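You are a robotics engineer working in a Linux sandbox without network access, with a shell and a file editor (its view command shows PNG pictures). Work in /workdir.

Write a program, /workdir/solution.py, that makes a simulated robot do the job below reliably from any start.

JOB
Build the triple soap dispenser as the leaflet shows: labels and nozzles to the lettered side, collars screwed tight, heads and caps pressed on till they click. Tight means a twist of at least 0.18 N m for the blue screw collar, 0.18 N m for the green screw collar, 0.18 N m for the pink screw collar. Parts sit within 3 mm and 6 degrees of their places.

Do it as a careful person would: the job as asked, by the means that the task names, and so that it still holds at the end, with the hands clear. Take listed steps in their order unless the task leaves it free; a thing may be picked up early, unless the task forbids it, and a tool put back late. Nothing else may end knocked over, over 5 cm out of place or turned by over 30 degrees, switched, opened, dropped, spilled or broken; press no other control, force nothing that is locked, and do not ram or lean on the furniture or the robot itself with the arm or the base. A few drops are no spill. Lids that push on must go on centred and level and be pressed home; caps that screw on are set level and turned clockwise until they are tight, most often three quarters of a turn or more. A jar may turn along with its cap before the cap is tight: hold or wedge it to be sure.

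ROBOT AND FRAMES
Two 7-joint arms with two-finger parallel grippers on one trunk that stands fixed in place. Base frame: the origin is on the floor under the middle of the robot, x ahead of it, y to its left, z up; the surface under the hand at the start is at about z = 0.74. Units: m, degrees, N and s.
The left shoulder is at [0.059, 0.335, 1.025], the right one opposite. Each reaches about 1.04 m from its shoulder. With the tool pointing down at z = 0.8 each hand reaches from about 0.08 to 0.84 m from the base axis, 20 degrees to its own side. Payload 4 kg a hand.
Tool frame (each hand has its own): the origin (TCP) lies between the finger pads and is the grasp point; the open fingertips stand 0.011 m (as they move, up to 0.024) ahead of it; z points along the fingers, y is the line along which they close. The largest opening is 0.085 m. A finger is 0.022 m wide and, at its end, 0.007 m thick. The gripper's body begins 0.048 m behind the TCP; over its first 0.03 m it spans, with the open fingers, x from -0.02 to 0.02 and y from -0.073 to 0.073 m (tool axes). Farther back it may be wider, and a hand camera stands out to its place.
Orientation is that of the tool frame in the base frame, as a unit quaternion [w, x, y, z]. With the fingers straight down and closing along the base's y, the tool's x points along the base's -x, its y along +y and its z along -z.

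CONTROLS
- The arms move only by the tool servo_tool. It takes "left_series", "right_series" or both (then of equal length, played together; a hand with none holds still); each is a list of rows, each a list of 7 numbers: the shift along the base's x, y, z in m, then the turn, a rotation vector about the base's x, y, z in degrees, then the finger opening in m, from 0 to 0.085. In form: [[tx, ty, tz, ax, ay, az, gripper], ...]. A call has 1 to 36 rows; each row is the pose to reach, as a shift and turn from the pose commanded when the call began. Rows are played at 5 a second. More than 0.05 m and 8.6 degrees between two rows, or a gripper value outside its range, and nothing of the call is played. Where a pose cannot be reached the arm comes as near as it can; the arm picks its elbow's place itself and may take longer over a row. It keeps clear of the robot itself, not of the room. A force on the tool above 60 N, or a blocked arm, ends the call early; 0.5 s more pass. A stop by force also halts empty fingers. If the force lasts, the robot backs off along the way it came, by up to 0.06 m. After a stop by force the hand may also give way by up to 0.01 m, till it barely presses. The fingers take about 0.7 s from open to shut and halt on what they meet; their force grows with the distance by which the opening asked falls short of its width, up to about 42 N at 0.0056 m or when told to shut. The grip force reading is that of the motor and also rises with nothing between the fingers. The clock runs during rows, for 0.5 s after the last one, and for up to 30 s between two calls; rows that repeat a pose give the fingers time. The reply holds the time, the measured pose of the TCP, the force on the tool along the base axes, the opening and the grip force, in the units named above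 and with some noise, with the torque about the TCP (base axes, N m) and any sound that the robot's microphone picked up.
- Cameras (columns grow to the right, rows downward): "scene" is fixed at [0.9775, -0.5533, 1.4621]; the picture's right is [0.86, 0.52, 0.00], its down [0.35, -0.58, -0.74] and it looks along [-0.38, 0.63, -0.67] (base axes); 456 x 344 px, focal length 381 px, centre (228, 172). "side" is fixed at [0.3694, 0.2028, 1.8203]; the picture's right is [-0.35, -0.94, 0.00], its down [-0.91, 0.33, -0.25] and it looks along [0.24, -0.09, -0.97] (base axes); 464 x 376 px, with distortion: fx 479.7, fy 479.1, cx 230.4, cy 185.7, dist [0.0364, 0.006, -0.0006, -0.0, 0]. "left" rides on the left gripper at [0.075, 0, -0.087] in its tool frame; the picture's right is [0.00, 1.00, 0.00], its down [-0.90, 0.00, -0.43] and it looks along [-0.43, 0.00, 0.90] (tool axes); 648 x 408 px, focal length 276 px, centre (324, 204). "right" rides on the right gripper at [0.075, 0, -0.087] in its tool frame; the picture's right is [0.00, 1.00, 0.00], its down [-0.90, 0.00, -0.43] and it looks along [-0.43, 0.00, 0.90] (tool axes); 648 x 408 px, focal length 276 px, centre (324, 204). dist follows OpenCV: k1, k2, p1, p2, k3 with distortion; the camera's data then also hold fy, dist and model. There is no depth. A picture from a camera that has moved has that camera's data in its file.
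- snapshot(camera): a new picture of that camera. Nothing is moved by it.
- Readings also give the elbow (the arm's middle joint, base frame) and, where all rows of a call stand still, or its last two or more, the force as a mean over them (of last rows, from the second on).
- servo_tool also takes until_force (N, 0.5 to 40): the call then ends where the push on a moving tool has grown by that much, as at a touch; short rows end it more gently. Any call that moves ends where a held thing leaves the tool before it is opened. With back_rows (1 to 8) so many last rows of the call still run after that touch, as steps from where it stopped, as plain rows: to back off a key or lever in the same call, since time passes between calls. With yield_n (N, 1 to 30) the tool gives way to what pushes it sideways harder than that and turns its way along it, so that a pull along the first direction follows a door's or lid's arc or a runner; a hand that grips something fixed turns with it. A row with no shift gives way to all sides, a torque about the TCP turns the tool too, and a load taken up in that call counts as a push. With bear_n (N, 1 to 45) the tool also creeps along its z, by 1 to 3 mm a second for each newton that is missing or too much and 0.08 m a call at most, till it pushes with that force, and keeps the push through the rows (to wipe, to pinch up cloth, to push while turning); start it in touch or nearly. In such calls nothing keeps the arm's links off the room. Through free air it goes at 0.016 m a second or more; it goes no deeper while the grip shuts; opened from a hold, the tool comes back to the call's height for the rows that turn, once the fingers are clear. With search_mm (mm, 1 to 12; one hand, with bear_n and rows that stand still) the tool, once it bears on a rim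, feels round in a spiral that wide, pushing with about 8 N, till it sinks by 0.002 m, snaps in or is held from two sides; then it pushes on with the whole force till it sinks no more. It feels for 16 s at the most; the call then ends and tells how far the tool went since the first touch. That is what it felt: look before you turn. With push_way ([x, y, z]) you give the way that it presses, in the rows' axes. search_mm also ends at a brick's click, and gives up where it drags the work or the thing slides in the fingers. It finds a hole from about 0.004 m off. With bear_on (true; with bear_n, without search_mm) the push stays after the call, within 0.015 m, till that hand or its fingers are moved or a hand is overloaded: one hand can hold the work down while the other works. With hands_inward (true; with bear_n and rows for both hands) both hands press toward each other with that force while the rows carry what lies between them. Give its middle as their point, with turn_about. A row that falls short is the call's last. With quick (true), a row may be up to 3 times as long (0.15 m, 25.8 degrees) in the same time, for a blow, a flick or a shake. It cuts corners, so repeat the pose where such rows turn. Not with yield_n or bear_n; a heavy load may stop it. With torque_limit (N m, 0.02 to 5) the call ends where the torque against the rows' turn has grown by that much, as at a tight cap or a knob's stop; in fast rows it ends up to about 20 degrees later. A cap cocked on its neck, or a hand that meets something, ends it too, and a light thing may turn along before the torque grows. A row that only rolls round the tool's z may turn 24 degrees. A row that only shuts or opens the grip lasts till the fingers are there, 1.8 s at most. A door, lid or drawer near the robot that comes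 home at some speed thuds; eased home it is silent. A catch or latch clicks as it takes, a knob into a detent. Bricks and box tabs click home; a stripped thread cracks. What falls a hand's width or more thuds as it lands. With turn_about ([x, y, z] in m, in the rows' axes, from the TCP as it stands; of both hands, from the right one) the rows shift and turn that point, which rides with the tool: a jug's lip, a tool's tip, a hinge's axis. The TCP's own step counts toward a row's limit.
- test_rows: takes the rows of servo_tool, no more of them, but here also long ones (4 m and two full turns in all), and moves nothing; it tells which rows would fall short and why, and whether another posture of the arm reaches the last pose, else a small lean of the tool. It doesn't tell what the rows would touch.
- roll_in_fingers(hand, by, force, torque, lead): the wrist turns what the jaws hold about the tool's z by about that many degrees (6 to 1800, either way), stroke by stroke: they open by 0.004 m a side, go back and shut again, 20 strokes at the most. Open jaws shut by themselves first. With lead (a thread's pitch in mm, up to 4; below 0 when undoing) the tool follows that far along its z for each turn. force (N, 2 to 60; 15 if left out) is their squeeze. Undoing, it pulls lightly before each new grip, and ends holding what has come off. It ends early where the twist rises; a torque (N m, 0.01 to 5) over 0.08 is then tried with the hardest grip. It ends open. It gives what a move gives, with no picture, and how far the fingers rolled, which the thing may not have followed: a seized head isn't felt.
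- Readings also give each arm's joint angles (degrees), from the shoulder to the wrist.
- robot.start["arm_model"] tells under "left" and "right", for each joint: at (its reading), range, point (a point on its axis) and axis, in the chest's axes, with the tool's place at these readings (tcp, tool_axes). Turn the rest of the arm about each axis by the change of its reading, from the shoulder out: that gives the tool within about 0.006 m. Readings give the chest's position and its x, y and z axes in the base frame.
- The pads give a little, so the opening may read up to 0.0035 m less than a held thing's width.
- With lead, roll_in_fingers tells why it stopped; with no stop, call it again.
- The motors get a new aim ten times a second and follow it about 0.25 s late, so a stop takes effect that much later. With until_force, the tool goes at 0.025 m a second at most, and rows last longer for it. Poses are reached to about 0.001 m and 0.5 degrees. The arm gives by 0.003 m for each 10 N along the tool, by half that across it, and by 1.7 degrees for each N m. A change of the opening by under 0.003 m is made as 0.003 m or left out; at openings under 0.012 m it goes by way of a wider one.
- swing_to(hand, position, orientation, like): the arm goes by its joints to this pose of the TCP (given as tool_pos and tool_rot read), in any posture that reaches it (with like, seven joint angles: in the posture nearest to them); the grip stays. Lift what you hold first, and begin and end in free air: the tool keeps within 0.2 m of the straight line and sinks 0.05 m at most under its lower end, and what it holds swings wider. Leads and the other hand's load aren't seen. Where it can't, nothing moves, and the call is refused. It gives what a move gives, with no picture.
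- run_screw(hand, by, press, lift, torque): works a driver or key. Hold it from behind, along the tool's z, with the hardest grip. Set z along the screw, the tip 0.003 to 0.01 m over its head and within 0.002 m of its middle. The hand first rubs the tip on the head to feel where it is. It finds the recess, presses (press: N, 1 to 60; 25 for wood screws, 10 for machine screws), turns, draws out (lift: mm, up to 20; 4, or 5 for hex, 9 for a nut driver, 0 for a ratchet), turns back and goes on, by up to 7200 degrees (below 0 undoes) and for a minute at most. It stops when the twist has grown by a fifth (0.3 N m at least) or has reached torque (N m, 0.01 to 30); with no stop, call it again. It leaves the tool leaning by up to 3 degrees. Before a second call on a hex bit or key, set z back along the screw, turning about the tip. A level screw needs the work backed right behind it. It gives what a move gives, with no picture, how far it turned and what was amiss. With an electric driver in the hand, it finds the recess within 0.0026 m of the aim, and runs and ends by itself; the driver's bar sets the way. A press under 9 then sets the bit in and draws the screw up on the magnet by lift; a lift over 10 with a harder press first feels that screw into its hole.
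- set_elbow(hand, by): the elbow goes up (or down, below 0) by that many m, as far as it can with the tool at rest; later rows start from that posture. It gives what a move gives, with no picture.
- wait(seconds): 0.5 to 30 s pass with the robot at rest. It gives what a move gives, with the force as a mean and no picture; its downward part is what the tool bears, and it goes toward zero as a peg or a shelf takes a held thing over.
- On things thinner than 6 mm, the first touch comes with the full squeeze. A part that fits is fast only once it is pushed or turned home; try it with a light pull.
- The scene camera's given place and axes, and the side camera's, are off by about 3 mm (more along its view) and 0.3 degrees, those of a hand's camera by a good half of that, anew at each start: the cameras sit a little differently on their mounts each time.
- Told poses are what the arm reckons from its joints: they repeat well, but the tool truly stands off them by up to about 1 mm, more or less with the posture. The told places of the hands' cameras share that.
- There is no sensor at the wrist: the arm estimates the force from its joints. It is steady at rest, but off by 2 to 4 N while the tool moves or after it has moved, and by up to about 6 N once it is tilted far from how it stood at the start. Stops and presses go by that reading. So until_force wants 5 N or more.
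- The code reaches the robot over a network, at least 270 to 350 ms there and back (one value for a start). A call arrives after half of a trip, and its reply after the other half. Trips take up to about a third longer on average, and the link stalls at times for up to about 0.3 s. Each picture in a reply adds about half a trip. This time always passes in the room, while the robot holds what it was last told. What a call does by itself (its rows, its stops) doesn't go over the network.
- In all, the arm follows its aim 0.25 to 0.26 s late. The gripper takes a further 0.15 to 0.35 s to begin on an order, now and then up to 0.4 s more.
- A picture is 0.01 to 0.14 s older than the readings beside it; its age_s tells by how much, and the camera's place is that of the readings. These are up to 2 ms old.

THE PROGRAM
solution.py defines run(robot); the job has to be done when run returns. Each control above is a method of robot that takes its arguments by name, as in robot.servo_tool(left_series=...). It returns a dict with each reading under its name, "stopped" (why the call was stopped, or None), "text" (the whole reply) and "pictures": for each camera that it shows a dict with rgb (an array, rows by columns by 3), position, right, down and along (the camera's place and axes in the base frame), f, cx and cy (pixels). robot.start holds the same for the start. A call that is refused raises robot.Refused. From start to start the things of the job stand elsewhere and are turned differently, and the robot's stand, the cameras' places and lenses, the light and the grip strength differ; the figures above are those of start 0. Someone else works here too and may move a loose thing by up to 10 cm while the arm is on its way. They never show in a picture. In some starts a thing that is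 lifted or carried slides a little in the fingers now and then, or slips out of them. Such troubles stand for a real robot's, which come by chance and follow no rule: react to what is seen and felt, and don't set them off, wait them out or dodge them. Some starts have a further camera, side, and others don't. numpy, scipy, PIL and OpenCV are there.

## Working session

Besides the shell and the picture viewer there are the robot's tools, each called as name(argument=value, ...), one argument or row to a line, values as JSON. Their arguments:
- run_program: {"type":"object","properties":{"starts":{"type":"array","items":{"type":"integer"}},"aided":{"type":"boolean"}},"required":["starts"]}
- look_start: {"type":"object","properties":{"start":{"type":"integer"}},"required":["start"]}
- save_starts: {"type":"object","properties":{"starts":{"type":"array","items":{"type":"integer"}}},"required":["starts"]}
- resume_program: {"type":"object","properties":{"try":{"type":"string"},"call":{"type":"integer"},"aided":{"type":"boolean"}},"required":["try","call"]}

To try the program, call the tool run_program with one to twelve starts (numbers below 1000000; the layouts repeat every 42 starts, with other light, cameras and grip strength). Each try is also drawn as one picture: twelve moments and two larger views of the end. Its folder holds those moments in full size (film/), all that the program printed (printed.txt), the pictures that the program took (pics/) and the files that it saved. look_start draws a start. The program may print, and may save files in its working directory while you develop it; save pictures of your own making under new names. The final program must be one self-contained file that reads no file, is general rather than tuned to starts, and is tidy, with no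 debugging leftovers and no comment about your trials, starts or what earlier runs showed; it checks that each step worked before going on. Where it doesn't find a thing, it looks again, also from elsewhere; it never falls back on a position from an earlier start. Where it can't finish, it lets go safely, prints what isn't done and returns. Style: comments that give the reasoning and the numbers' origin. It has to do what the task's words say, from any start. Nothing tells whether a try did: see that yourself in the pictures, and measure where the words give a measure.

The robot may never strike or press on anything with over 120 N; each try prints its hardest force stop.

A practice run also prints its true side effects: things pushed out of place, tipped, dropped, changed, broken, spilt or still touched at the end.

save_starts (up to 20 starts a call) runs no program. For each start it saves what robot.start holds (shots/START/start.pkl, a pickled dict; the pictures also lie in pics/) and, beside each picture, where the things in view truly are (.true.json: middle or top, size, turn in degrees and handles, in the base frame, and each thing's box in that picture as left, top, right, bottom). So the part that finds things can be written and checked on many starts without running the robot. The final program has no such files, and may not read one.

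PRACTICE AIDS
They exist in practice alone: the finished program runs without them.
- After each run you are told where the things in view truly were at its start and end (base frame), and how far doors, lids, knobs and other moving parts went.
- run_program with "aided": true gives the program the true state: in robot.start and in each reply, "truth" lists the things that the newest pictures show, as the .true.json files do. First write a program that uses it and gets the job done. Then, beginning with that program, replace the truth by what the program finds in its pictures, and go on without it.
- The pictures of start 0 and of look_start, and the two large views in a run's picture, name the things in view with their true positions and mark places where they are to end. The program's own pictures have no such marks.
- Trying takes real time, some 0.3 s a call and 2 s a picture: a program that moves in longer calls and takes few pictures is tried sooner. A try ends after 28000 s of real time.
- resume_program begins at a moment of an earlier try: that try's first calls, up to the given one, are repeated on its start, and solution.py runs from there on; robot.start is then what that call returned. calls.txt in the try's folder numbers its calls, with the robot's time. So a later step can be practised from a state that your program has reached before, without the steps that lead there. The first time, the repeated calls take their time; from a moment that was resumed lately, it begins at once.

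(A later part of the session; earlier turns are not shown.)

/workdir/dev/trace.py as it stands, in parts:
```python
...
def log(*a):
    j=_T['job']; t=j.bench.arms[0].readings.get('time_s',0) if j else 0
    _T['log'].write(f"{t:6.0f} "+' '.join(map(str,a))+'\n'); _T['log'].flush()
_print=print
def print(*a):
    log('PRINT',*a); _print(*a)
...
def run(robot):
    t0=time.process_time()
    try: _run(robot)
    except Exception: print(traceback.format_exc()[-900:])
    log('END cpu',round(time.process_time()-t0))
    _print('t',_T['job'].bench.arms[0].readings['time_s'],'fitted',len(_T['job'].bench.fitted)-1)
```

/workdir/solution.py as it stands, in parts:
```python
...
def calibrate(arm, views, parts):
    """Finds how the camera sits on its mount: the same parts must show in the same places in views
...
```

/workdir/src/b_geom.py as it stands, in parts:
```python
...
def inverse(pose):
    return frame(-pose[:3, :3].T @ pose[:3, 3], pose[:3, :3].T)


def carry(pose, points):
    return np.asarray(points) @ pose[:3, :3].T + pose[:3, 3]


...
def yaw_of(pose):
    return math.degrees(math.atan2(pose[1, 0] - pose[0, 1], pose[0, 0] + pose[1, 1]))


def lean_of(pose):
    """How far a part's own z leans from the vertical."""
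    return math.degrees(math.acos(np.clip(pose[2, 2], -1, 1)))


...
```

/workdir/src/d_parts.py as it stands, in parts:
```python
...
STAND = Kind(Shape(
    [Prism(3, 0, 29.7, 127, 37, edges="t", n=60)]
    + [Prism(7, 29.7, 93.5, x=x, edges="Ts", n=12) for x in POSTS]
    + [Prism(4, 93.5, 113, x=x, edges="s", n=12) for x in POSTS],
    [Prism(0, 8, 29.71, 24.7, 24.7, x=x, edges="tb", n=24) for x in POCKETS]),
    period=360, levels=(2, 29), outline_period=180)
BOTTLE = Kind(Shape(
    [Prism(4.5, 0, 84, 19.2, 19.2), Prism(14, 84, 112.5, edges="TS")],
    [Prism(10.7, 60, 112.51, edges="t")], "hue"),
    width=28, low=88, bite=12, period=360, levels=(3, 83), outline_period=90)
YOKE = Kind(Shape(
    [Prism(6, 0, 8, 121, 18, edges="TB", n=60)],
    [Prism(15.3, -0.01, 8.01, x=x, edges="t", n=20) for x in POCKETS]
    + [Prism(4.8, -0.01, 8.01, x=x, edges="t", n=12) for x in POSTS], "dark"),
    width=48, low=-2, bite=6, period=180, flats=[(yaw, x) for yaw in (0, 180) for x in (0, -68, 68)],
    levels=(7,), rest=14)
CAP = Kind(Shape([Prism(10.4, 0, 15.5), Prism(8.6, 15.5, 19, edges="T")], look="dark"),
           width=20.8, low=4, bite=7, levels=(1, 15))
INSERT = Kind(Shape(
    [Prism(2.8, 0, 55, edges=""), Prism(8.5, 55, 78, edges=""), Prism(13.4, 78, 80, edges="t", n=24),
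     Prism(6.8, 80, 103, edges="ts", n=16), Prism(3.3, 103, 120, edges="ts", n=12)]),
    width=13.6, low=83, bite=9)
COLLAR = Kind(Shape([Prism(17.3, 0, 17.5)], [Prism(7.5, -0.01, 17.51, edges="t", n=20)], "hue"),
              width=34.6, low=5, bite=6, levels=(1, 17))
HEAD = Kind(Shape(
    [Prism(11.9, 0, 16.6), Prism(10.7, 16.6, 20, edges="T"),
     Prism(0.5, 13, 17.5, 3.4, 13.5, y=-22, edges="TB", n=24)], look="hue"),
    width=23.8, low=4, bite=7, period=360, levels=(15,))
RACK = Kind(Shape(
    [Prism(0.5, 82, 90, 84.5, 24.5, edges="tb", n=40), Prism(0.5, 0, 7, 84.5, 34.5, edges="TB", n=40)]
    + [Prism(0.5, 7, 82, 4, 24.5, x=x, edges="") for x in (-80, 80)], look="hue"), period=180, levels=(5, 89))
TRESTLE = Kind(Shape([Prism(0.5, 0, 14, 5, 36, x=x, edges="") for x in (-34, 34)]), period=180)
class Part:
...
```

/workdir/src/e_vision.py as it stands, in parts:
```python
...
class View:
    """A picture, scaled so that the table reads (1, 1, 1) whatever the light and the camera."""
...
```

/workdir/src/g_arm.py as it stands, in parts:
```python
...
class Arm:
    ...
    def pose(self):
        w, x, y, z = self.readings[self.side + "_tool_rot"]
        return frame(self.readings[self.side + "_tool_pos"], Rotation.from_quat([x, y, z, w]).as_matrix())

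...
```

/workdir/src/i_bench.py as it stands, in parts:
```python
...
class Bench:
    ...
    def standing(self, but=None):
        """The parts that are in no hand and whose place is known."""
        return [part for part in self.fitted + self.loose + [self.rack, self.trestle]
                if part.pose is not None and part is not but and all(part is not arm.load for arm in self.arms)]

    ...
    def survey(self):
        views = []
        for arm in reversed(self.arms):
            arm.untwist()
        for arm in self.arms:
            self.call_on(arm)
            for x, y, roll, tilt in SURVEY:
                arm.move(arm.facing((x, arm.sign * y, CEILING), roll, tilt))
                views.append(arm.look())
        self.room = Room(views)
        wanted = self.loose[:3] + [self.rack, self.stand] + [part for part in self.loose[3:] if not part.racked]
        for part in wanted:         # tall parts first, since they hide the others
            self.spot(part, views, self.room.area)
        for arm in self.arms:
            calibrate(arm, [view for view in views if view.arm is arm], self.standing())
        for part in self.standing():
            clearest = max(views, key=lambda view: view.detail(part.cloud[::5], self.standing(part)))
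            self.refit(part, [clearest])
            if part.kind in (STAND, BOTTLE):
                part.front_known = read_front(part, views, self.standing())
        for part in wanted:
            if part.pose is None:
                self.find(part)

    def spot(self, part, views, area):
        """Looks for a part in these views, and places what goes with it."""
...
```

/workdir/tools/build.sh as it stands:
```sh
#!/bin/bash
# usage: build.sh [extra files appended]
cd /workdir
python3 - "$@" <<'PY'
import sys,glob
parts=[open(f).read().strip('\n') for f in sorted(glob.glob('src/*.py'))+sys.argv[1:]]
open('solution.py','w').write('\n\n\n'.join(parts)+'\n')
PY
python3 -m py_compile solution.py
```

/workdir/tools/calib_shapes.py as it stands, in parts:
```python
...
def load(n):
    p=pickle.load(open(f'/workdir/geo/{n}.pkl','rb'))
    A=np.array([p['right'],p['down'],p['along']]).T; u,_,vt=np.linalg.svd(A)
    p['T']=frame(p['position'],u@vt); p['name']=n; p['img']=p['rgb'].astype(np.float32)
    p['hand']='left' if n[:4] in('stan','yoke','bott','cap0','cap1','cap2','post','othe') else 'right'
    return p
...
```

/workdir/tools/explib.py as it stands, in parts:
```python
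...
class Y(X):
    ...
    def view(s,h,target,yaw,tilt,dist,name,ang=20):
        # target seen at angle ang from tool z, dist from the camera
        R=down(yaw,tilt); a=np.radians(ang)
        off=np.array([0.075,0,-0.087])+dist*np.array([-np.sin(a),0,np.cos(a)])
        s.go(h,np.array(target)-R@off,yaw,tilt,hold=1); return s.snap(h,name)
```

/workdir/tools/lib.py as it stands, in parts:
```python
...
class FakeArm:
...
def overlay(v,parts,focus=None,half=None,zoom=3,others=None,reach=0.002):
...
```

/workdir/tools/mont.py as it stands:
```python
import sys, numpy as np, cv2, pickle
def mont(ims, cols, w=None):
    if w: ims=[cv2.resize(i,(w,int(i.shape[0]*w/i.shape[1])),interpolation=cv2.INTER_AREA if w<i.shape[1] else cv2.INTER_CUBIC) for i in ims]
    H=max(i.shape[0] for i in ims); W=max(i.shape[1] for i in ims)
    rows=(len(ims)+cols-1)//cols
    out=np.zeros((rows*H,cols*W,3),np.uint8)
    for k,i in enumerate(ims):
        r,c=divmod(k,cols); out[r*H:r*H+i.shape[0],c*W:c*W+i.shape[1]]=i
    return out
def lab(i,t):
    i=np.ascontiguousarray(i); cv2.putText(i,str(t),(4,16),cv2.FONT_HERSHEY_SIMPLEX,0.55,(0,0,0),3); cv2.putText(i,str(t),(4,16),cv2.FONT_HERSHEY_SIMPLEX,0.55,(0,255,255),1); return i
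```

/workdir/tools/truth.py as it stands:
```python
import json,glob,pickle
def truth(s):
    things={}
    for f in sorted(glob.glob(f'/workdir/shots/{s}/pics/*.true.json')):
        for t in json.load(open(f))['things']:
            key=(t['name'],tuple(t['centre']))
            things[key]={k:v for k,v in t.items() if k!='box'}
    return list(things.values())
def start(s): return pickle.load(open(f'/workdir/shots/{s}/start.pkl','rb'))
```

run_program(
  starts=[2,3,0],
  aided=true,
)

```text
start 2: the program ran to its end; ended at 50 s after 26 calls; force stops 0; side effects: none; picture: runs/019_start2/film.png
truly, at the start (base frame, m): dispenser stand middle [0.429, -0.031, 0.796], turned 10.0 degrees; blue dispenser bottle middle [0.57, 0.081, 0.796], turned 52.0 degrees; pump insert middle [0.587, -0.297, 0.812], turned -116.0 degrees; green dispenser bottle middle [0.356, 0.209, 0.796], turned -113.0 degrees; pump insert middle [0.565, -0.342, 0.812], turned -116.0 degrees; pink dispenser bottle middle [0.474, 0.111, 0.796], turned 59.0 degrees; pump insert middle [0.543, -0.387, 0.812], turned -116.0 degrees; yoke plate middle [0.449, 0.332, 0.758], turned -96.0 degrees; blue screw collar middle [0.678, -0.317, 0.749], turned 9.0 degrees; blue pump head middle [0.345, -0.25, 0.75], turned -115.0 degrees; green screw collar middle [0.484, -0.18, 0.749], turned -96.0 degrees; green pump head middle [0.406, -0.281, 0.75], turned 6.0 degrees; pink screw collar middle [0.334, -0.353, 0.749], turned -43.0 degrees; pink pump head middle [0.657, -0.199, 0.75], turned -116.0 degrees; lock cap middle [0.403, 0.097, 0.749], turned 142.0 degrees; lock cap middle [0.578, 0.227, 0.749], turned 50.0 degrees
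truly, at the end (base frame, m): dispenser stand middle [0.429, -0.031, 0.796], turned 10.0 degrees; blue dispenser bottle middle [0.57, 0.081, 0.796], turned 52.0 degrees; pump insert middle [0.587, -0.297, 0.812], turned -116.0 degrees; green dispenser bottle middle [0.356, 0.209, 0.796], turned -113.0 degrees; pump insert middle [0.565, -0.342, 0.812], turned -116.0 degrees; pink dispenser bottle middle [0.474, 0.111, 0.796], turned 59.0 degrees; pump insert middle [0.543, -0.387, 0.812], turned -116.0 degrees; yoke plate middle [0.449, 0.332, 0.758], turned -96.0 degrees; blue screw collar middle [0.678, -0.317, 0.749], turned 9.0 degrees; blue pump head middle [0.345, -0.25, 0.75], turned -115.0 degrees; green screw collar middle [0.484, -0.18, 0.749], turned -96.0 degrees; green pump head middle [0.406, -0.281, 0.75], turned 6.0 degrees; pink screw collar middle [0.334, -0.353, 0.749], turned -43.0 degrees; pink pump head middle [0.657, -0.199, 0.75], turned -116.0 degrees; lock cap middle [0.403, 0.097, 0.749], turned 142.0 degrees; lock cap middle [0.578, 0.227, 0.749], turned 50.0 degrees
Traceback (most recent call last):
  File "solution.py", line 1543, in run
    try: _run(robot)
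         ~~~~^^^^^^^
  File "solution.py", line 1489, in run
    job.bench.survey()
    ~~~~~~~~~~~~~~~~^^
  File "solution.py", line 1080, in survey
    calibrate(arm, [view for view in views if view.arm is arm], self.standing())
    ~~~~~~~~~^^^^^^^^^^^^^^^^^^^^^^^^^^^^^^^^^^^^^^^^^^^^^^^^^^^^^^^^^^^^^^^^^^^
  File "solution.py", line 514, in calibrate
    edges.append(Edges(part, view, within, parts))
                 ~~~~~^^^^^^^^^^^^^^^^^^^^^^^^^^^
  File "solution.py", line 417, in __init__
    points, across, hole, outline, seen = shape.edges(carry(inverse(part.pose), eye))
                                          ~~~~~~~~~~~^^^^^^^^^^^^^^^^^^^^^^^^^^^^^^^^
  File "solution.py", line 198, in edges
    rows = np.concatenate(rows)
ValueError: need at least one array to concatenate

t 49.5 fitted 0

start 3: the program ran to its end; ended at 70 s after 30 calls; force stops 0; side effects: none; picture: runs/019_start3/film.png
truly, at the start (base frame, m): dispenser stand middle [0.526, 0.097, 0.796], turned -2.0 degrees; blue dispenser bottle middle [0.341, 0.125, 0.796], turned 7.0 degrees; pump insert middle [0.563, -0.17, 0.812], turned -81.0 degrees; green dispenser bottle middle [0.38, 0.265, 0.796], turned -171.0 degrees; pump insert middle [0.571, -0.22, 0.812], turned -81.0 degrees; pink dispenser bottle middle [0.503, -0.053, 0.796], turned 122.0 degrees; pump insert middle [0.579, -0.269, 0.812], turned -81.0 degrees; yoke plate middle [0.463, 0.338, 0.758], turned -94.0 degrees; blue screw collar middle [0.406, -0.116, 0.749], turned -138.0 degrees; blue pump head middle [0.408, -0.289, 0.75], turned -149.0 degrees; green screw collar middle [0.482, -0.2, 0.749], turned -26.0 degrees; green pump head middle [0.34, -0.035, 0.75], turned 152.0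 degrees; pink screw collar middle [0.725, -0.242, 0.749], turned 18.0 degrees; pink pump head middle [0.668, -0.147, 0.75], turned 155.0 degrees; lock cap middle [0.399, -0.041, 0.749], turned 57.0 degrees; lock cap middle [0.538, 0.226, 0.749], turned -140.0 degrees
truly, at the end (base frame, m): dispenser stand middle [0.526, 0.097, 0.796], turned -2.0 degrees; blue dispenser bottle middle [0.341, 0.125, 0.796], turned 7.0 degrees; pump insert middle [0.563, -0.17, 0.812], turned -81.0 degrees; green dispenser bottle middle [0.38, 0.265, 0.796], turned -171.0 degrees; pump insert middle [0.571, -0.22, 0.812], turned -81.0 degrees; pink dispenser bottle middle [0.503, -0.053, 0.796], turned 122.0 degrees; pump insert middle [0.579, -0.269, 0.812], turned -81.0 degrees; yoke plate middle [0.463, 0.338, 0.758], turned -94.0 degrees; blue screw collar middle [0.406, -0.116, 0.749], turned -138.0 degrees; blue pump head middle [0.408, -0.289, 0.75], turned -149.0 degrees; green screw collar middle [0.482, -0.2, 0.749], turned -26.0 degrees; green pump head middle [0.34, -0.035, 0.75], turned 152.0 degrees; pink screw collar middle [0.725, -0.242, 0.749], turned 18.0 degrees; pink pump head middle [0.668, -0.147, 0.75], turned 155.0 degrees; lock cap middle [0.399, -0.041, 0.749], turned 57.0 degrees; lock cap middle [0.538, 0.226, 0.749], turned -140.0 degrees
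Traceback (most recent call last):
  File "solution.py", line 1543, in run
    try: _run(robot)
         ~~~~^^^^^^^
  File "solution.py", line 1489, in run
    job.bench.survey()
    ~~~~~~~~~~~~~~~~^^
  File "solution.py", line 1080, in survey
    calibrate(arm, [view for view in views if view.arm is arm], self.standing())
    ~~~~~~~~~^^^^^^^^^^^^^^^^^^^^^^^^^^^^^^^^^^^^^^^^^^^^^^^^^^^^^^^^^^^^^^^^^^^
  File "solution.py", line 514, in calibrate
    edges.append(Edges(part, view, within, parts))
                 ~~~~~^^^^^^^^^^^^^^^^^^^^^^^^^^^
  File "solution.py", line 417, in __init__
    points, across, hole, outline, seen = shape.edges(carry(inverse(part.pose), eye))
                                          ~~~~~~~~~~~^^^^^^^^^^^^^^^^^^^^^^^^^^^^^^^^
  File "solution.py", line 198, in edges
    rows = np.concatenate(rows)
ValueError: need at least one array to concatenate

t 69.5 fitted 0

start 0: the program ran to its end; ended at 49 s after 26 calls; force stops 0; side effects: none; picture: runs/019_start0/film.png
truly, at the start (base frame, m): dispenser stand middle [0.639, 0.11, 0.796], turned -89.0 degrees; blue dispenser bottle middle [0.502, 0.462, 0.796], turned 18.0 degrees; pump insert middle [0.752, -0.226, 0.812], turned -125.0 degrees; green dispenser bottle middle [0.548, 0.288, 0.796], turned 78.0 degrees; pump insert middle [0.723, -0.267, 0.812], turned -125.0 degrees; pink dispenser bottle middle [0.544, 0.126, 0.796], turned 158.0 degrees; pump insert middle [0.695, -0.308, 0.812], turned -125.0 degrees; yoke plate middle [0.621, 0.394, 0.758], turned -92.0 degrees; blue screw collar middle [0.492, -0.102, 0.749], turned -97.0 degrees; blue pump head middle [0.535, 0.05, 0.75], turned 154.0 degrees; green screw collar middle [0.545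, -0.338, 0.749], turned -135.0 degrees; green pump head middle [0.513, -0.196, 0.75], turned -102.0 degrees; pink screw collar middle [0.745, -0.067, 0.749], turned -17.0 degrees; pink pump head middle [0.616, -0.11, 0.75], turned -32.0 degrees; lock cap middle [0.799, 0.318, 0.749], turned 87.0 degrees; lock cap middle [0.778, 0.421, 0.749], turned 14.0 degrees
truly, at the end (base frame, m): dispenser stand middle [0.639, 0.11, 0.796], turned -89.0 degrees; blue dispenser bottle middle [0.502, 0.462, 0.796], turned 18.0 degrees; pump insert middle [0.752, -0.226, 0.812], turned -125.0 degrees; green dispenser bottle middle [0.548, 0.288, 0.796], turned 78.0 degrees; pump insert middle [0.723, -0.267, 0.812], turned -125.0 degrees; pink dispenser bottle middle [0.544, 0.126, 0.796], turned 158.0 degrees; pump insert middle [0.695, -0.308, 0.812], turned -125.0 degrees; yoke plate middle [0.621, 0.394, 0.758], turned -92.0 degrees; blue screw collar middle [0.492, -0.102, 0.749], turned -97.0 degrees; blue pump head middle [0.535, 0.05, 0.75], turned 154.0 degrees; green screw collar middle [0.545, -0.338, 0.749], turned -135.0 degrees; green pump head middle [0.513, -0.196, 0.75], turned -102.0 degrees; pink screw collar middle [0.745, -0.067, 0.749], turned -17.0 degrees; pink pump head middle [0.616, -0.11, 0.75], turned -32.0 degrees; lock cap middle [0.799, 0.318, 0.749], turned 87.0 degrees; lock cap middle [0.778, 0.421, 0.749], turned 14.0 degrees
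Traceback (most recent call last):
  File "solution.py", line 1543, in run
    try: _run(robot)
         ~~~~^^^^^^^
  File "solution.py", line 1489, in run
    job.bench.survey()
    ~~~~~~~~~~~~~~~~^^
  File "solution.py", line 1080, in survey
    calibrate(arm, [view for view in views if view.arm is arm], self.standing())
    ~~~~~~~~~^^^^^^^^^^^^^^^^^^^^^^^^^^^^^^^^^^^^^^^^^^^^^^^^^^^^^^^^^^^^^^^^^^^
  File "solution.py", line 514, in calibrate
    edges.append(Edges(part, view, within, parts))
                 ~~~~~^^^^^^^^^^^^^^^^^^^^^^^^^^^
  File "solution.py", line 417, in __init__
    points, across, hole, outline, seen = shape.edges(carry(inverse(part.pose), eye))
                                          ~~~~~~~~~~~^^^^^^^^^^^^^^^^^^^^^^^^^^^^^^^^
  File "solution.py", line 198, in edges
    rows = np.concatenate(rows)
ValueError: need at least one array to concatenate

t 48.8 fitted 0
```

```bash
cd /workdir && python3 - <<'E'
s=open('src/i_bench.py').read()
s=s.replace('''        for part in wanted:         # tall parts first, since they hide the others
            self.spot(part, views, self.room.area)
        for arm in self.arms:
            calibrate(arm, [view for view in views if view.arm is arm], self.standing())
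        for part in self.standing():
''','''        found = [part for part in wanted if self.spot(part, views, self.room.area)]     # tall ones first: they hide the others
        for arm in self.arms:
            calibrate(arm, [view for view in views if view.arm is arm], found)
        for part in found + [part for part in self.standing() if part.racked]:
''')
open('src/i_bench.py','w').write(s)
s=open('dev/trace.py').read()
s=s.replace("except Exception: print(traceback.format_exc()[-900:])","except Exception as e: log(traceback.format_exc()); _print('CRASH',repr(e))")
open('dev/trace.py','w').write(s)
E
tools/build.sh dev/trace.py; wc -l solution.py
```

```text
1545 solution.py
```

run_program(
  starts=[2],
  aided=true,
)

```text
start 2: the program ran to its end; ended at 1775 s after 789 calls; force stops 0; side effects: ds head0 on the floor; picture: runs/020_start2/film.png
truly, at the start (base frame, m): dispenser stand middle [0.429, -0.031, 0.796], turned 10.0 degrees; blue dispenser bottle middle [0.57, 0.081, 0.796], turned 52.0 degrees; pump insert middle [0.587, -0.297, 0.812], turned -116.0 degrees; green dispenser bottle middle [0.356, 0.209, 0.796], turned -113.0 degrees; pump insert middle [0.565, -0.342, 0.812], turned -116.0 degrees; pink dispenser bottle middle [0.474, 0.111, 0.796], turned 59.0 degrees; pump insert middle [0.543, -0.387, 0.812], turned -116.0 degrees; yoke plate middle [0.449, 0.332, 0.758], turned -96.0 degrees; blue screw collar middle [0.678, -0.317, 0.749], turned 9.0 degrees; blue pump head middle [0.345, -0.25, 0.75], turned -115.0 degrees; green screw collar middle [0.484, -0.18, 0.749], turned -96.0 degrees; green pump head middle [0.406, -0.281, 0.75], turned 6.0 degrees; pink screw collar middle [0.334, -0.353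, 0.749], turned -43.0 degrees; pink pump head middle [0.657, -0.199, 0.75], turned -116.0 degrees; lock cap middle [0.403, 0.097, 0.749], turned 142.0 degrees; lock cap middle [0.578, 0.227, 0.749], turned 50.0 degrees
truly, at the end (base frame, m): dispenser stand middle [0.427, -0.032, 0.796], turned 10.0 degrees; blue dispenser bottle middle [0.36, -0.044, 0.804], turned 10.0 degrees; pump insert middle [0.426, -0.032, 0.843], turned -79.0 degrees; green dispenser bottle middle [0.427, -0.032, 0.804], turned 10.0 degrees; pump insert middle [0.494, -0.02, 0.843], turned -82.0 degrees; pink dispenser bottle middle [0.494, -0.02, 0.804], turned 9.0 degrees; pump insert middle [0.361, -0.044, 0.843], turned -66.0 degrees; yoke plate middle [0.427, -0.033, 0.838], turned -170.0 degrees; blue screw collar middle [0.36, -0.044, 0.857], turned 38.0 degrees; blue pump head middle [0.281, 0.556, 0.009], turned -20.0 degrees; green screw collar middle [0.427, -0.032, 0.857], turned -81.0 degrees; green pump head middle [0.422, 0.089, 0.75], turned 11.0 degrees; pink screw collar middle [0.494, -0.02, 0.857], turned -33.0 degrees; pink pump head middle [0.657, -0.199, 0.75], turned -116.0 degrees; lock cap middle [0.315, -0.052, 0.851], turned 137.0 degrees; lock cap middle [0.539, -0.012, 0.851], turned 27.0 degrees
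Setback: the stand is not where it was
Setback: the stand is nowhere to be seen
Setback: the stand is nowhere to be seen
Setback: the stand is nowhere to be seen
Setback: the stand is nowhere to be seen
Setback: the stand is nowhere to be seen
Setback: the stand is nowhere to be seen
Setback: the stand is nowhere to be seen
Not done: the last 2 steps, because too many setbacks
t 1775.2 fitted 13
```

```bash
cd /workdir && grep -vE '^ +[0-9]+ (# [0-9]+ \w+ \w+ $|[a-z]+( bottle| collar| head)? 0\.[0-9]+ )' runs/020_start2/log.txt | grep -v 'refit' | cut -c1-190 | sed -n '1,95p'
```

```text
    49 blue bottle [(0.0, 0.0), (0.0, 0.0), (0.0, 0.0), (0.0, 0.0)]
    49 green bottle [(-0.35, 10.1), (-0.35, 4.2), (0.0, 0.0), (-0.35, 2.9)]
    49 pink bottle [(0.52, 2.4), (-0.35, 4.0), (-0.35, 1.6), (-0.35, 3.1)]
    49 stand [(0.68, 12.9), (-0.25, 9.8)]
    64 blue bottle [(0.5, 5.6), (0.0, 0.0), (0.0, 0.0), (0.0, 0.0)]
    64 TAKE blue bottle left cost 0.1 tilt 0 roll 228 211
    86 # 15 left take true-held [-1.2 -0.7 -0.8] tilt 0 yaw 0
    86 gripped 26.9 [-0.2  0.2 -0.2  1.5] 0.75 65
    86 in hand 26.9 [-0.1  0.   0.1 -0.  -0.1  0. ] 0.76 65 [0.3 0.3 0.2]
    91 # 16 left put true-held [-1.1 -0.5 -0.7] tilt 0 yaw -2
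    91 in hand 26.9 [ 0.6 -0.3 -0.8 -0.  -0.4  0. ] 0.78 65 [0.4 0.4 0.2]
    91 build [ 1.   0.4  0.3 -0.1] 0.77 127 [0.14 0.12 0.1 ]
    93 # 17 left look_at true-held [-1.3 -0.2 -0.8] tilt 0 yaw -2
    93 build [0.1 0.  0.3 0. ] 0.78 246 [0.09 0.09 0.08]
   101 # 18 left put true-held [-0.7 -0.6 -0.8] tilt 0 yaw -2
   101 in hand 26.9 [ 0.9 -0.4 -1.1 -0.  -0.1  0.1] 0.72 65 [0.5 0.5 0.2]
   101 build [-0.  -0.1  0.4 -0. ] 0.78 350 [0.07 0.07 0.06]
   105 aim [-0.1 -0.2] [ 0.1 -0.1  0.1]
   108   reply servo_tool ['until_force'] ["stopped in row 9 (left hand): the force on the tool changed by as much as was asked; the commanded pose now lies on the row's line, as far along a
   108 TOUCH True -0.5 [-0.2 -0.6] [-1.3, -0.4, 1.4]
   112 build [ 0.  -0.1  0.4  0.1] 0.79 169 [0.11 0.08 0.06]
   112 TAKE green bottle right cost 0.5 tilt 0 roll 203 59
   135 # 22 right take true-held [-0.4 -0.2 -0.7] tilt 0 yaw 1
   135 gripped 26.9 [ 0.2  0.5 -0.3 -0. ] 0.78 60
   135 in hand 26.9 [-0.3  0.   0.4 -0.1 -0.2 -0. ] 0.79 60 [0.3 0.3 0.2]
   143 # 23 right put true-held [ 0.1 -0.3 -0.3] tilt 0 yaw 1
   143 in hand 26.9 [ 0.1 -0.3 -0.1  0.  -0.5 -0.1] 0.78 64 [0.3 0.4 0.2]
   143 build [-0.7 -0.1  0.1 -0.1] 0.86 151 [0.09 0.12 0.09]
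   145 # 24 right look_at true-held [ 0.5 -0.5 -1.4] tilt 0 yaw 1
   145 build [-0.1 -0.1 -0.  -0. ] 0.84 295 [0.06 0.08 0.06]
   152 # 25 right put true-held [-0.4 -0.6 -1.2] tilt 0 yaw 1
   152 in hand 26.9 [-0.1 -0.3 -0.8  0.  -0.4 -0. ] 0.7 64 [0.3 0.4 0.2]
   152 build [-0.1  0.3 -0.3 -0.1] 0.85 414 [0.04 0.07 0.05]
   157 aim [-0.4 -0.5] [-0.1  0.4  0. ]
   159   reply servo_tool ['until_force'] ["stopped in row 9 (right hand): the force on the tool changed by as much as was asked; the commanded pose now lies on the row's line, as far along 
   159 TOUCH True -0.1 [-0.1  0.6] [0.7, 1.2, -0.4]
   163 build [ 0.1 -0.2 -1.1  0. ] 0.87 202 [0.07 0.08 0.06]
   163 TAKE pink bottle right cost 0.1 tilt 0 roll 136 176
   192 # 29 right take true-held [ 0.5 -0.3 -0.8] tilt 0 yaw -0
   192 gripped 26.9 [-0.   0.2 -0.2 -0.8] 0.96 65
   192 in hand 26.9 [-0.2  0.2  0.5  0.2 -0.1 -0.1] 0.91 64 [0.3 0.3 0.1]
   198 # 30 right put true-held [ 0.4  0.1 -0.7] tilt 0 yaw -0
   198 in hand 26.9 [-0.3  0.5  0.8  0.4  0.   0.1] 0.98 64 [0.3 0.3 0.1]
   198 build [-0.3 -0.2 -0.1  0.1] 0.87 91 [0.16 0.14 0.1 ]
   200 # 31 right look_at true-held [ 1.  -0.8 -0.8] tilt 0 yaw 0
   200 build [-0.1 -0.  -0.1 -0. ] 0.82 198 [0.09 0.1  0.07]
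   209 # 32 right put true-held [ 1.3 -0.3 -1. ] tilt 0 yaw -0
   209 in hand 26.9 [ 0.3  0.7  0.6  0.3  0.  -0. ] 0.97 65 [0.3 0.3 0.1]
   209 build [ 0.  -0.  -0.2  0. ] 0.81 265 [0.07 0.09 0.06]
   214 aim [-0.2 -0.2] [-0.1  0.1 -0.1]
   217   reply servo_tool ['until_force'] ["stopped in row 9 (right hand): the force on the tool changed by as much as was asked; the commanded pose now lies on the row's line, as far along 
   217 TOUCH True -0.2 [-0.6  0.5] [0.4, 0.5, 0.8]
   220 build [ 0.2  0.1 -0.1  0.2] 0.84 136 [0.11 0.13 0.1 ]
   220 TAKE yoke left cost 2.8 tilt 0 roll 84 55
   241 # 36 left take true-held [0.3 0.1 0. ] tilt 0 yaw -0
   241 gripped 48.0 [-0.2 -0.7  0.6 -0.1] 0.79 77
   241 in hand 48.0 [ 0.1 -0.  -0.1  0.1 -0.   0. ] 0.79 77 [0.1 0.1 0.1]
   247 # 37 left put true-held [-0.6  1.7  1.1] tilt 0 yaw -0
   247 in hand 48.0 [-0.6  1.2  0.1 -0.3  0.1  0.1] 0.89 77 [0.1 0.1 0.1]
   247 build [ 0.5 -0.2 -0.4  0.2] 0.71 50 [0.12 0.13 0.11]
   250 # 38 left look_at true-held [-0.6  1.  -0. ] tilt 0 yaw -0
   250 build [-0.3  0.1  0.2 -0. ] 0.77 224 [0.05 0.08 0.06]
   254 # 39 left put true-held [0.2 1.  0.8] tilt 0 yaw -0
   254 in hand 48.0 [-0.7  0.6 -0.5 -0.1  0.   0. ] 0.91 77 [0.1 0.1 0.1]
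   254 build [ 0.   0.   0.3 -0. ] 0.72 294 [0.05 0.06 0.05]
   258 aim [-0.4 -0.7] [-0.2  0.3 -0.2]
   262   reply servo_tool ['until_force'] ["stopped in row 11 (left hand): the force on the tool changed by as much as was asked; the commanded pose now lies on the row's line, as far along 
   262 TOUCH True 0.6 [ 0.1 -0.5] [0.5, 1.6, 1.2]
   265 build [-0.5  0.3  0.9 -0.3] 0.71 223 [0.11 0.06 0.05]
   265 NOT SEEN IN PLACE
   268 TAKE cap right cost 2.4 tilt 0 roll 171 172
   288 # 44 right take true-held [ 0.2  0.6 -0.5] tilt 0 yaw 0
   288 gripped 20.3 [ 0.1  0.5 -0.   0. ] 0.78 26
   288 in hand 20.3 [ 0.2  0.1 -0.  -0.  -0.6 -0. ] 0.74 26 [1.3 0.9 2.3]
   294 # 45 right put true-held [ 0.5 -0.9  0.4] tilt 0 yaw 0
   294 in hand 20.3 [ 0.5 -0.   0.3  0.  -1.5  0. ] 0.92 26 [1.3 0.9 2.1]
   294 build [ 0.3 -0.7 -1.2 -0.3] 0.73 163 [0.07 0.08 0.08]
   296 # 46 right put true-held [ 0.9 -0.5 -0. ] tilt 0 yaw 0
   296 in hand 20.3 [ 0.1  0.   0.  -0.  -1.5 -0. ] 0.77 26 [1.3 1.  2.1]
   296 build [-0.1 -0.  -1.1  0. ] 0.72 311 [0.05 0.05 0.06]
   301 aim [-0.5 -0.5] [ 0.2 -0.1 -0.3]
   303   reply servo_tool ['until_force'] ["stopped in row 6 (right hand): the force on the tool changed by as much as was asked; the commanded pose now lies on the row's line, as far along 
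   303 TOUCH True 0.8 [-0.4  0.2] [0.0, -0.1, 2.1]
   308   reply servo_tool ['bear_n', 'push_way'] ['heard: snap']
   310 SNAP True
   313 build [-0.3  0.2  0.   0.4] 0.77 206 [0.06 0.08 0.06]
   313 TAKE cap left cost 2.4 tilt 0 roll 12 16
   332 # 50 left take true-held [ 1.7  0.5 -0.5] tilt 0 yaw 0
   332 gripped 20.3 [-0.3  0.1 -0.1 -0. ] 0.84 25
   332 in hand 20.3 [ 0.  -0.   0.5  0.  -1.   0. ] 0.84 25 [1.4 1.  2.2]
   338 # 51 left put true-held [ 2.  -0.5 -0.5] tilt 0 yaw 0
   338 in hand 20.3 [ 0.2  0.2  0.2 -0.1 -0.8  0. ] 0.88 26 [1.3 0.9 2.2]
   338 build [ 1.   1.1  0.8 -0.3] 0.65 124 [0.07 0.12 0.09]
   341 # 52 left put true-held [ 1.6 -0.5 -0.4] tilt 0 yaw 0
   341 in hand 20.3 [ 0.2  0.3  0.6 -0.1 -1.3  0. ] 0.72 26 [1.3 1.  2.2]
```

```bash
cd /workdir && grep -vE '^ +[0-9]+ (# [0-9]+ \w+ \w+ $|[a-z]+( bottle| collar| head)? 0\.[0-9]+ )' runs/020_start2/log.txt | grep -v 'the force on the tool changed' | awk '$1>=341 && $1<900' | grep -vE 'in hand|aim |true-held|refit (.* )?(cap|.*collar|.*head|.*bottle|insert) .* (0\.[6-9][0-9]?|1\.0) [0-9]+$' | cut -c1-150; grep -B3 'NOT SEEN' runs/020_start2/log.txt | head -4
```

```text
   341 build [-0.1  0.   0.8  0. ] 0.65 243 [0.05 0.09 0.07]
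   347 TOUCH True -0.6 [ 0.9 -0.9] [0.8, 1.3, 1.8]
   352   reply servo_tool ['bear_n', 'push_way'] ['heard: snap']
   353 SNAP True
   356 build [ 0.1  0.   1.2 -0. ] 0.72 169 [0.08 0.13 0.08]
   356 TAKE insert right cost 4.1 tilt 0 roll 245 244
   375 gripped 13.6 [ 0.2 -0.6  0.  -0. ] 0.52 30
   382 build [-0.8 -1.2  0.1  0.2] 0.66 216 [0.1  0.08 0.07]
   384 build [-0.1 -0.1  0.3  0.1] 0.71 397 [0.07 0.06 0.05]
   393 TOUCH True 0.3 [-0.3 -0.1] [-1.2, -0.2, 0.7]
   396 build [-0.3 -0.   0.1 -0.1] 0.63 219 [0.09 0.08 0.07]
   396 TAKE insert right cost 4.1 tilt 0 roll 240 239
   411 gripped 14.1 [0.1 0.3 0.  0. ] 0.53 30
   417 build [0.6 0.3 0.4 0. ] 0.78 287 [0.09 0.07 0.05]
   421 build [-0.  -0.2  0.2  0. ] 0.78 537 [0.06 0.05 0.04]
   432 TOUCH True 0.4 [ 0.7 -0.1] [-0.7, 0.3, 1.5]
   436 build [ 0.1 -0.  -0.3  0.2] 0.7 269 [0.07 0.07 0.05]
   436 TAKE insert right cost 4.1 tilt 0 roll 145 145
   451 gripped 14.1 [-0.1  0.7 -0.   0. ] 0.5 30
   458 build [ 0.3 -0.2  0.1 -0.2] 0.8 353 [0.11 0.1  0.05]
   462 build [0.  0.1 0.3 0. ] 0.76 697 [0.07 0.07 0.03]
   473 TOUCH False -0.1 [0.4 0.6] [-1.6, -0.8, 6.9]
   476 build [-0.2  0.3  0.7  0. ] 0.64 347 [0.07 0.08 0.05]
   476 TAKE blue collar right cost 1.7 tilt 0 roll 196 198
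   493 gripped 34.7 [-0.3  0.5 -0.  -0. ] 0.83 45
   500 build [ 0.3 -0.1  1.5 -0.2] 0.71 176 [0.07 0.08 0.09]
   502 build [ 0.1 -0.1  1.7 -0. ] 0.71 341 [0.05 0.06 0.06]
   512 TOUCH True -1.6 [-0.3 -0.1] [0.8, 0.7, 0.9]
   515 build [-0.  -0.4  1.4 -0.1] 0.74 279 [0.07 0.07 0.06]
   515 SCREW left 25 tilt 0 roll 264
   524 build [1.3 1.  1.7 0. ] 0.73 279 [0.08 0.08 0.07]
   540 stroke 176 False 0 -0.02 0.04 -1.7 0.1728
   558 stroke 352 False 0 -0.02 -0.04 -0.6 0.1759
   579 stroke 529 False 2 0.03 0.01 -0.3 0.1789
   597 stroke 705 False 0 0.02 0.0 -1.4 0.175
   607   reply servo_tool ['torque_limit'] ['stopped in row 5 (left hand): the torque grew by the amount asked; the commanded pose is now the measured
   612 stroke 726 True 3 0.59 -0.04 0.3 0.111
   614 TAKE green collar right cost 1.6 tilt 0 roll 185 179
   636 gripped 34.7 [-0.1  0.8 -0.   0. ] 0.55 46
   641 build [-1.3 -0.6 -0.1  0.2] 0.7 252 [0.07 0.08 0.05]
   644 build [ 0.   0.  -0.2 -0. ] 0.7 478 [0.05 0.06 0.04]
   653 TOUCH True 0.4 [1.  0.3] [0.3, 0.2, 1.3]
   656 build [-0.3  0.4  0.5 -0.1] 0.66 341 [0.06 0.06 0.05]
   656 SCREW right 25 tilt 0 roll 56
   661 build [-0.2  0.2  1.   0. ] 0.68 332 [0.07 0.06 0.04]
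   676 stroke 176 False 0 -0.08 -0.02 -2.0 -0.1771
   693 stroke 352 False 0 -0.14 -0.1 -2.1 -0.177
   710 stroke 528 False 0 -0.11 -0.16 -2.2 -0.1739
   727 stroke 704 False 0 -0.12 -0.17 -0.8 -0.173
   739   reply servo_tool ['torque_limit'] ['stopped in row 6 (right hand): the torque grew by the amount asked; the commanded pose is now the measure
   743 stroke 736 True 2 0.31 -0.1 0.5 -0.245
   746 TAKE pink collar left cost 2.5 tilt 15 roll 189 185
   769 gripped 35.2 [ 0.5 -0.4 -0.   0. ] 0.74 56
   776 build [ 1.2 -0.8  0.1  0.2] 0.57 162 [0.11 0.12 0.09]
   778 build [-0.1  0.1  0.6 -0. ] 0.57 306 [0.09 0.1  0.07]
   786 TOUCH True -0.4 [0.3 0.1] [-1.6, 0.8, 0.1]
   790 build [ 0.   0.1  0.5 -0.1] 0.68 226 [0.12 0.1  0.08]
   790 SCREW right 25 tilt 0 roll 56
   799 build [-1.3  0.4  1.1 -0.1] 0.7 316 [0.06 0.06 0.05]
   817 stroke 176 False 0 -0.11 -0.13 -1.0 -0.1492
   833 stroke 352 False 0 -0.14 -0.1 -1.9 -0.1479
   850 stroke 528 False 0 -0.1 -0.09 -1.1 -0.1479
   867 stroke 703 False 0 -0.15 -0.23 -1.3 -0.1458
   879   reply servo_tool ['torque_limit'] ['stopped in row 5 (right hand): the torque grew by the amount asked; the commanded pose is now the measure
   884 stroke 730 True 3 0.28 -0.01 0.5 -0.225
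   890   reply servo_tool ['torque_limit'] ['stopped in row 2 (right hand): the torque grew by the amount asked; the commanded pose is now the measure
   898 stroke 733 True 5 0.5 -0.23 0.4 -0.2359
   265 # 40 left fasten 
   265 build [-0.5  0.3  0.9 -0.3] 0.71 223 [0.11 0.06 0.05]
   265 refit yoke [ 1.5  0.5 -0.2] 0.31 55
   265 NOT SEEN IN PLACE
```

```bash
cd /workdir && awk '$1>=898 && $1<1060' runs/020_start2/log.txt | grep -vE '^ +[0-9]+ [a-z]+( bottle| collar| head)? 0\.[0-9]+ ' | cut -c1-170 | head -90
```

```text
   898 stroke 733 True 5 0.5 -0.23 0.4 -0.2359
   900 TAKE blue head left cost 1.5 tilt 0 roll 55 166
   912 # 93 left take 
   912 refit green head [ 0.6 -1.7  0.1] 0.99 72
   912 refit blue head [ 0.1 -1.4 -1.3] 0.95 87
   920 # 94 left take 
   920 refit blue head [-0.2  0.6  0.4] 0.97 75
   926 # 95 left take true-held [1.5 0.1 0. ] tilt 0 yaw -0
   926 gripped 23.7 [ 0.   0.4 -0.2 -0.2] 0.95 41
   926 in hand 23.7 [-0.7  0.   1.  -0.  -0.1  0.1] 0.95 44 [0.3 0.4 0.6]
   934 # 96 left put true-held [1.1 0.  0.1] tilt 0 yaw -0
   934 in hand 23.7 [ 1.3 -0.5  1.2  0.1 -0.5  0. ] 0.74 42 [0.4 0.5 0.8]
   934 build [ 1.2 -0.1  1.9 -0.1] 0.66 398 [0.06 0.06 0.03]
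   936 # 97 left put true-held [ 1.  -0.5 -0. ] tilt 0 yaw -1
   936 in hand 23.7 [ 0.9 -0.5  1.2  0.1 -0.2 -0. ] 0.68 42 [0.4 0.5 0.8]
   936 build [-0.   0.1  2.5 -0. ] 0.63 748 [0.04 0.05 0.03]
   936 refit insert [ 0.4  0.  -0. ] 0.66 26
   941 aim [-0.2 -0.5] [-0.2  0.3 -0.2]
   942   reply servo_tool ['until_force'] ["stopped in row 4 (left hand): the force on the tool changed by as much as was asked; the commanded pose now lies on the row's 
   942 TOUCH True 9.7 [-0.5 -1. ] [-2.1, 1.6, 2.9]
   944 # 98 left put true-held [ 1.1 -0.1  0.5] tilt 1 yaw 0
   944 in hand 23.7 [ 1.  -0.7  1.8  0.2 -1.5 -0. ] 0.69 45 [0.4 0.5 0.8]
   944 build [ 0.1  0.3  3.5 -0.1] 0.58 1116 [0.03 0.04 0.02]
   944 refit insert [ 0.   0.2 -0. ] 0.65 38
   949 aim [ 0.7 -0. ] [-0.1  0.4  0.4]
   950   reply servo_tool ['until_force'] ["stopped in row 3 (left hand): the force on the tool changed by as much as was asked; the commanded pose now lies on the row's 
   950 TOUCH True 11.2 [0.9 0.1] [0.9, 0.1, 1.6]
   952 # 99 left put true-held [ 1.8 -0.6  0.3] tilt 2 yaw -0
   952 in hand 23.7 [ 1.5 -0.7  1.8  0.2 -2.1 -0. ] 0.64 45 [0.4 0.5 0.8]
   952 build [ 0.3  0.7  3.7 -0.2] 0.49 1000 [0.04 0.05 0.03]
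   952 refit insert [-0.4  1.1  0. ] 0.62 33
   956 aim [0.1 0.2] [0.  0.2 0.1]
   958   reply servo_tool ['until_force'] ["stopped in row 5 (left hand): the force on the tool changed by as much as was asked; the commanded pose now lies on the row's 
   958 TOUCH True 7.3 [ 0.6 -0.3] [-0.6, -1.8, 1.0]
   959 # 100 left put true-held [ 0.9 -0.9  0.1] tilt 2 yaw 0
   959 in hand 23.7 [ 1.7 -0.6  1.1  0.2 -2.4 -0. ] 0.6 43 [0.4 0.5 0.9]
   959 build [-0.  -0.2 -0.9  0.2] 0.36 771 [0.06 0.09 0.04]
   959 refit insert [ 1.1  0.9 -0. ] 0.57 51
   964   reply servo_tool [] ['heard: snap']
   964 aim [-0.5 -1.1] [-0.1  0.3 -0.5]
   967 TOUCH False -5.7 [ 0.8 -1.8] [-6.4, -0.2, 31.1]
   983   reply servo_tool ['until_force'] ["stopped in row 2 (left hand): the force on the tool changed by as much as was asked; the commanded pose now lies on the row's 
   993 NO SNAP
   993 SNAP False
   997   reply servo_tool [] ['heard: pop']
   997 # 101 left fasten 
   997 build [ 0.1 -0.6 -0.2  0.2] 0.23 146 [0.19 0.19 0.13]
   997 refit blue head [ 1.1 -0.1 -2.7] 0.23 68
   997 NOT SEEN IN PLACE
   997 TAKE green head right cost 1.1 tilt 0 roll 124 148
  1004 # 102 right take 
  1004 refit green head [-1.9 -0.4  0.6] 0.96 86
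  1011 # 103 right take 
  1011 refit green head [-0.2  0.4 -0.2] 0.78 73
  1019 # 104 right take true-held [ 0.8 -0.4  0. ] tilt 0 yaw -0
  1019 gripped 23.7 [-0.2  0.4 -0.1 -0.6] 0.71 31
  1019 in hand 23.7 [-0.5 -0.   1.   0.  -0.6 -0. ] 0.69 31 [1.  0.8 1.6]
  1025 # 105 right put true-held [ 0.2 -0.4 -0.3] tilt 0 yaw -0
  1025 in hand 23.7 [-1.1  0.3  0.9 -0.1  0.  -0.1] 0.69 31 [0.9 0.7 1.7]
  1025 build [-4.2 -0.5 -0.4  0.5] 0.29 118 [0.22 0.16 0.1 ]
  1025 PRINT Setback: the stand is not where it was
  1027   reply servo_tool [] ['heard: thud']
  1028   reply servo_tool [] ['heard: thud']
  1030 # 106 right set_down true-held [ 0.7  0.  -0.3] tilt 0 yaw 0
  1030 in hand 23.7 [-0.3  0.2  0.2 -0.1 -0.7  0. ] 0.73 31 [0.9 0.7 1.7]
  1040   reply servo_tool ['until_force'] ["stopped in row 16 (right hand): the force on the tool changed by as much as was asked; the commanded pose now lies on the row'
  1047 # 107 right look_at 
  1050 # 108 right look_at 
  1055 # 109 right look_at 
  1059 # 110 right look_at 
```

```bash
cd /workdir && export OMP_NUM_THREADS=1 OPENBLAS_NUM_THREADS=1 && cat >> tools/lib.py <<'E'
KINDS={'bottle':BOTTLE,'yoke':YOKE,'cap':CAP,'insert':INSERT,'collar':COLLAR,'head':HEAD,'stand':STAND,'rack':RACK,'rest':TRESTLE}
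def kind_of(n): return KINDS[n.split()[-1]]
def load_run(path):
    out=[]; f=open(glob.glob('/workdir/runs/'+path+'/views.pkl')[0],'rb')
    while True:
        try: out.append(pickle.load(f))
        except Exception: return out
def view_of(d):
    a=FakeArm(); a.mount=d['mount']; a.pose=d['tool']; a.width=d['width']
    if d['load']: a.load=Part(d['load'][0],kind_of(d['load'][0]),None,d['load'][1]); a.grip=d['load'][2]
    p=dict(d); p['rgb']=cv2.imdecode(np.frombuffer(d['png'],np.uint8),1); v=View(p,a); v.raw=p['rgb']; v.n=d['n']; v.tag=d['tag']; v.side=d['side']; v.truth=d['truth']
    v.parts=[Part(n,kind_of(n),pose,c) for n,c,pose,f in d['parts']]; v.fitted=[q for q,e in zip(v.parts,d['parts']) if e[3]]
    return v
E
cat > /tmp/v/c.py <<'E'
exec(open('/workdir/tools/lib.py').read())
D=load_run('020_start2'); ims=[]
for n in (96,97,98,99,100,101):
    v=view_of(D[n]); S=v.fitted[0]
    print(n,np.round(v.tool[:3,3],4),'stand',np.round(S.pose[:3,3],4),round(lean_of(S.pose),2),'held',np.round(v.held[0].pose[:3,3],4) if v.held else '')
    print('   ',[(t['name'][:6],t['centre'],t['foot_top_z'],t['tilt']) for t in v.truth if 'blue pump' in t['name'] or ('insert' in t['name'] and t['centre'][0]<.39)])
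    if n==97:
        for q in v.fitted: print('      ',q.name,np.round(carry(inverse(S.pose),q.pose[:3,3])*1e3,1),round(yaw_of(inverse(S.pose)@q.pose),1))
    ims.append(lab(overlay(v,v.fitted+v.held,np.array([.36,-.044,.89]),90,3,others=v.parts),n))
cv2.imwrite('/tmp/v/a.png',mont(ims,3))
E
python3 /tmp/v/c.py
```

```text
96 [ 0.3636 -0.0427  0.9468] stand [ 0.4298 -0.0315  0.7411] 5.02 held [ 0.3634 -0.0432  0.9181]
    [('pump i', [0.363, -0.043, 0.843], [0.783, 0.903], 0), ('blue p', [0.366, -0.056, 0.928], [0.918, 0.938], 0)]
97 [ 0.3641 -0.0441  0.9397] stand [ 0.431  -0.0316  0.7419] 7.1 held [ 0.3641 -0.0444  0.911 ]
    [('pump i', [0.363, -0.043, 0.843], [0.783, 0.903], 0), ('blue p', [0.367, -0.057, 0.921], [0.911, 0.931], 0)]
       stand [0. 0. 0.] 0.0
       blue bottle [-67.7   0.2   7.9] -1.7
       green bottle [-0.6 -0.3  7.9] -2.1
       pink bottle [67.9  0.8  7.9] 1.9
       yoke [ 0.   0.  92.1] 0.0
       cap [-1.145e+02 -1.000e-01  1.000e+02] -15.0
       cap [1.145e+02 1.000e-01 1.000e+02] -30.0
       insert [-68.1  -0.8  41.9] 105.0
       insert [-0.2  0.2 41.9] 90.0
       insert [67.9  0.7 41.9] 90.0
       blue collar [-68.4  -0.5 106.1] 30.0
       green collar [  0.   -0.4 106. ] 15.0
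       pink collar [ 68.3   0.3 106. ] 15.0
98 [ 0.3646 -0.0438  0.9392] stand [ 0.431  -0.0315  0.7425] 10.02 held [ 0.3645 -0.0442  0.9105]
    [('pump i', [0.363, -0.043, 0.843], [0.783, 0.903], 0), ('blue p', [0.367, -0.057, 0.92], [0.91, 0.931], 1)]
99 [ 0.3647 -0.0423  0.9379] stand [ 0.4312 -0.0312  0.7435] 14.14 held [ 0.3646 -0.0429  0.9092]
    [('pump i', [0.363, -0.043, 0.843], [0.783, 0.903], 0), ('blue p', [0.368, -0.056, 0.919], [0.908, 0.93], 2)]
100 [ 0.3639 -0.0402  0.9318] stand [ 0.4314 -0.0305  0.7437] 19.89 held [ 0.3637 -0.0407  0.9031]
    [('pump i', [0.363, -0.043, 0.843], [0.783, 0.903], 0), ('blue p', [0.367, -0.053, 0.913], [0.902, 0.924], 2)]
101 [ 0.3661 -0.0473  0.9516] stand [ 0.4314 -0.0307  0.7391] 27.85 held 
    [('pump i', [0.361, -0.044, 0.843], [0.783, 0.903], 0), ('blue p', [0.368, -0.058, 0.927], [0.917, 0.938], 1)]
```

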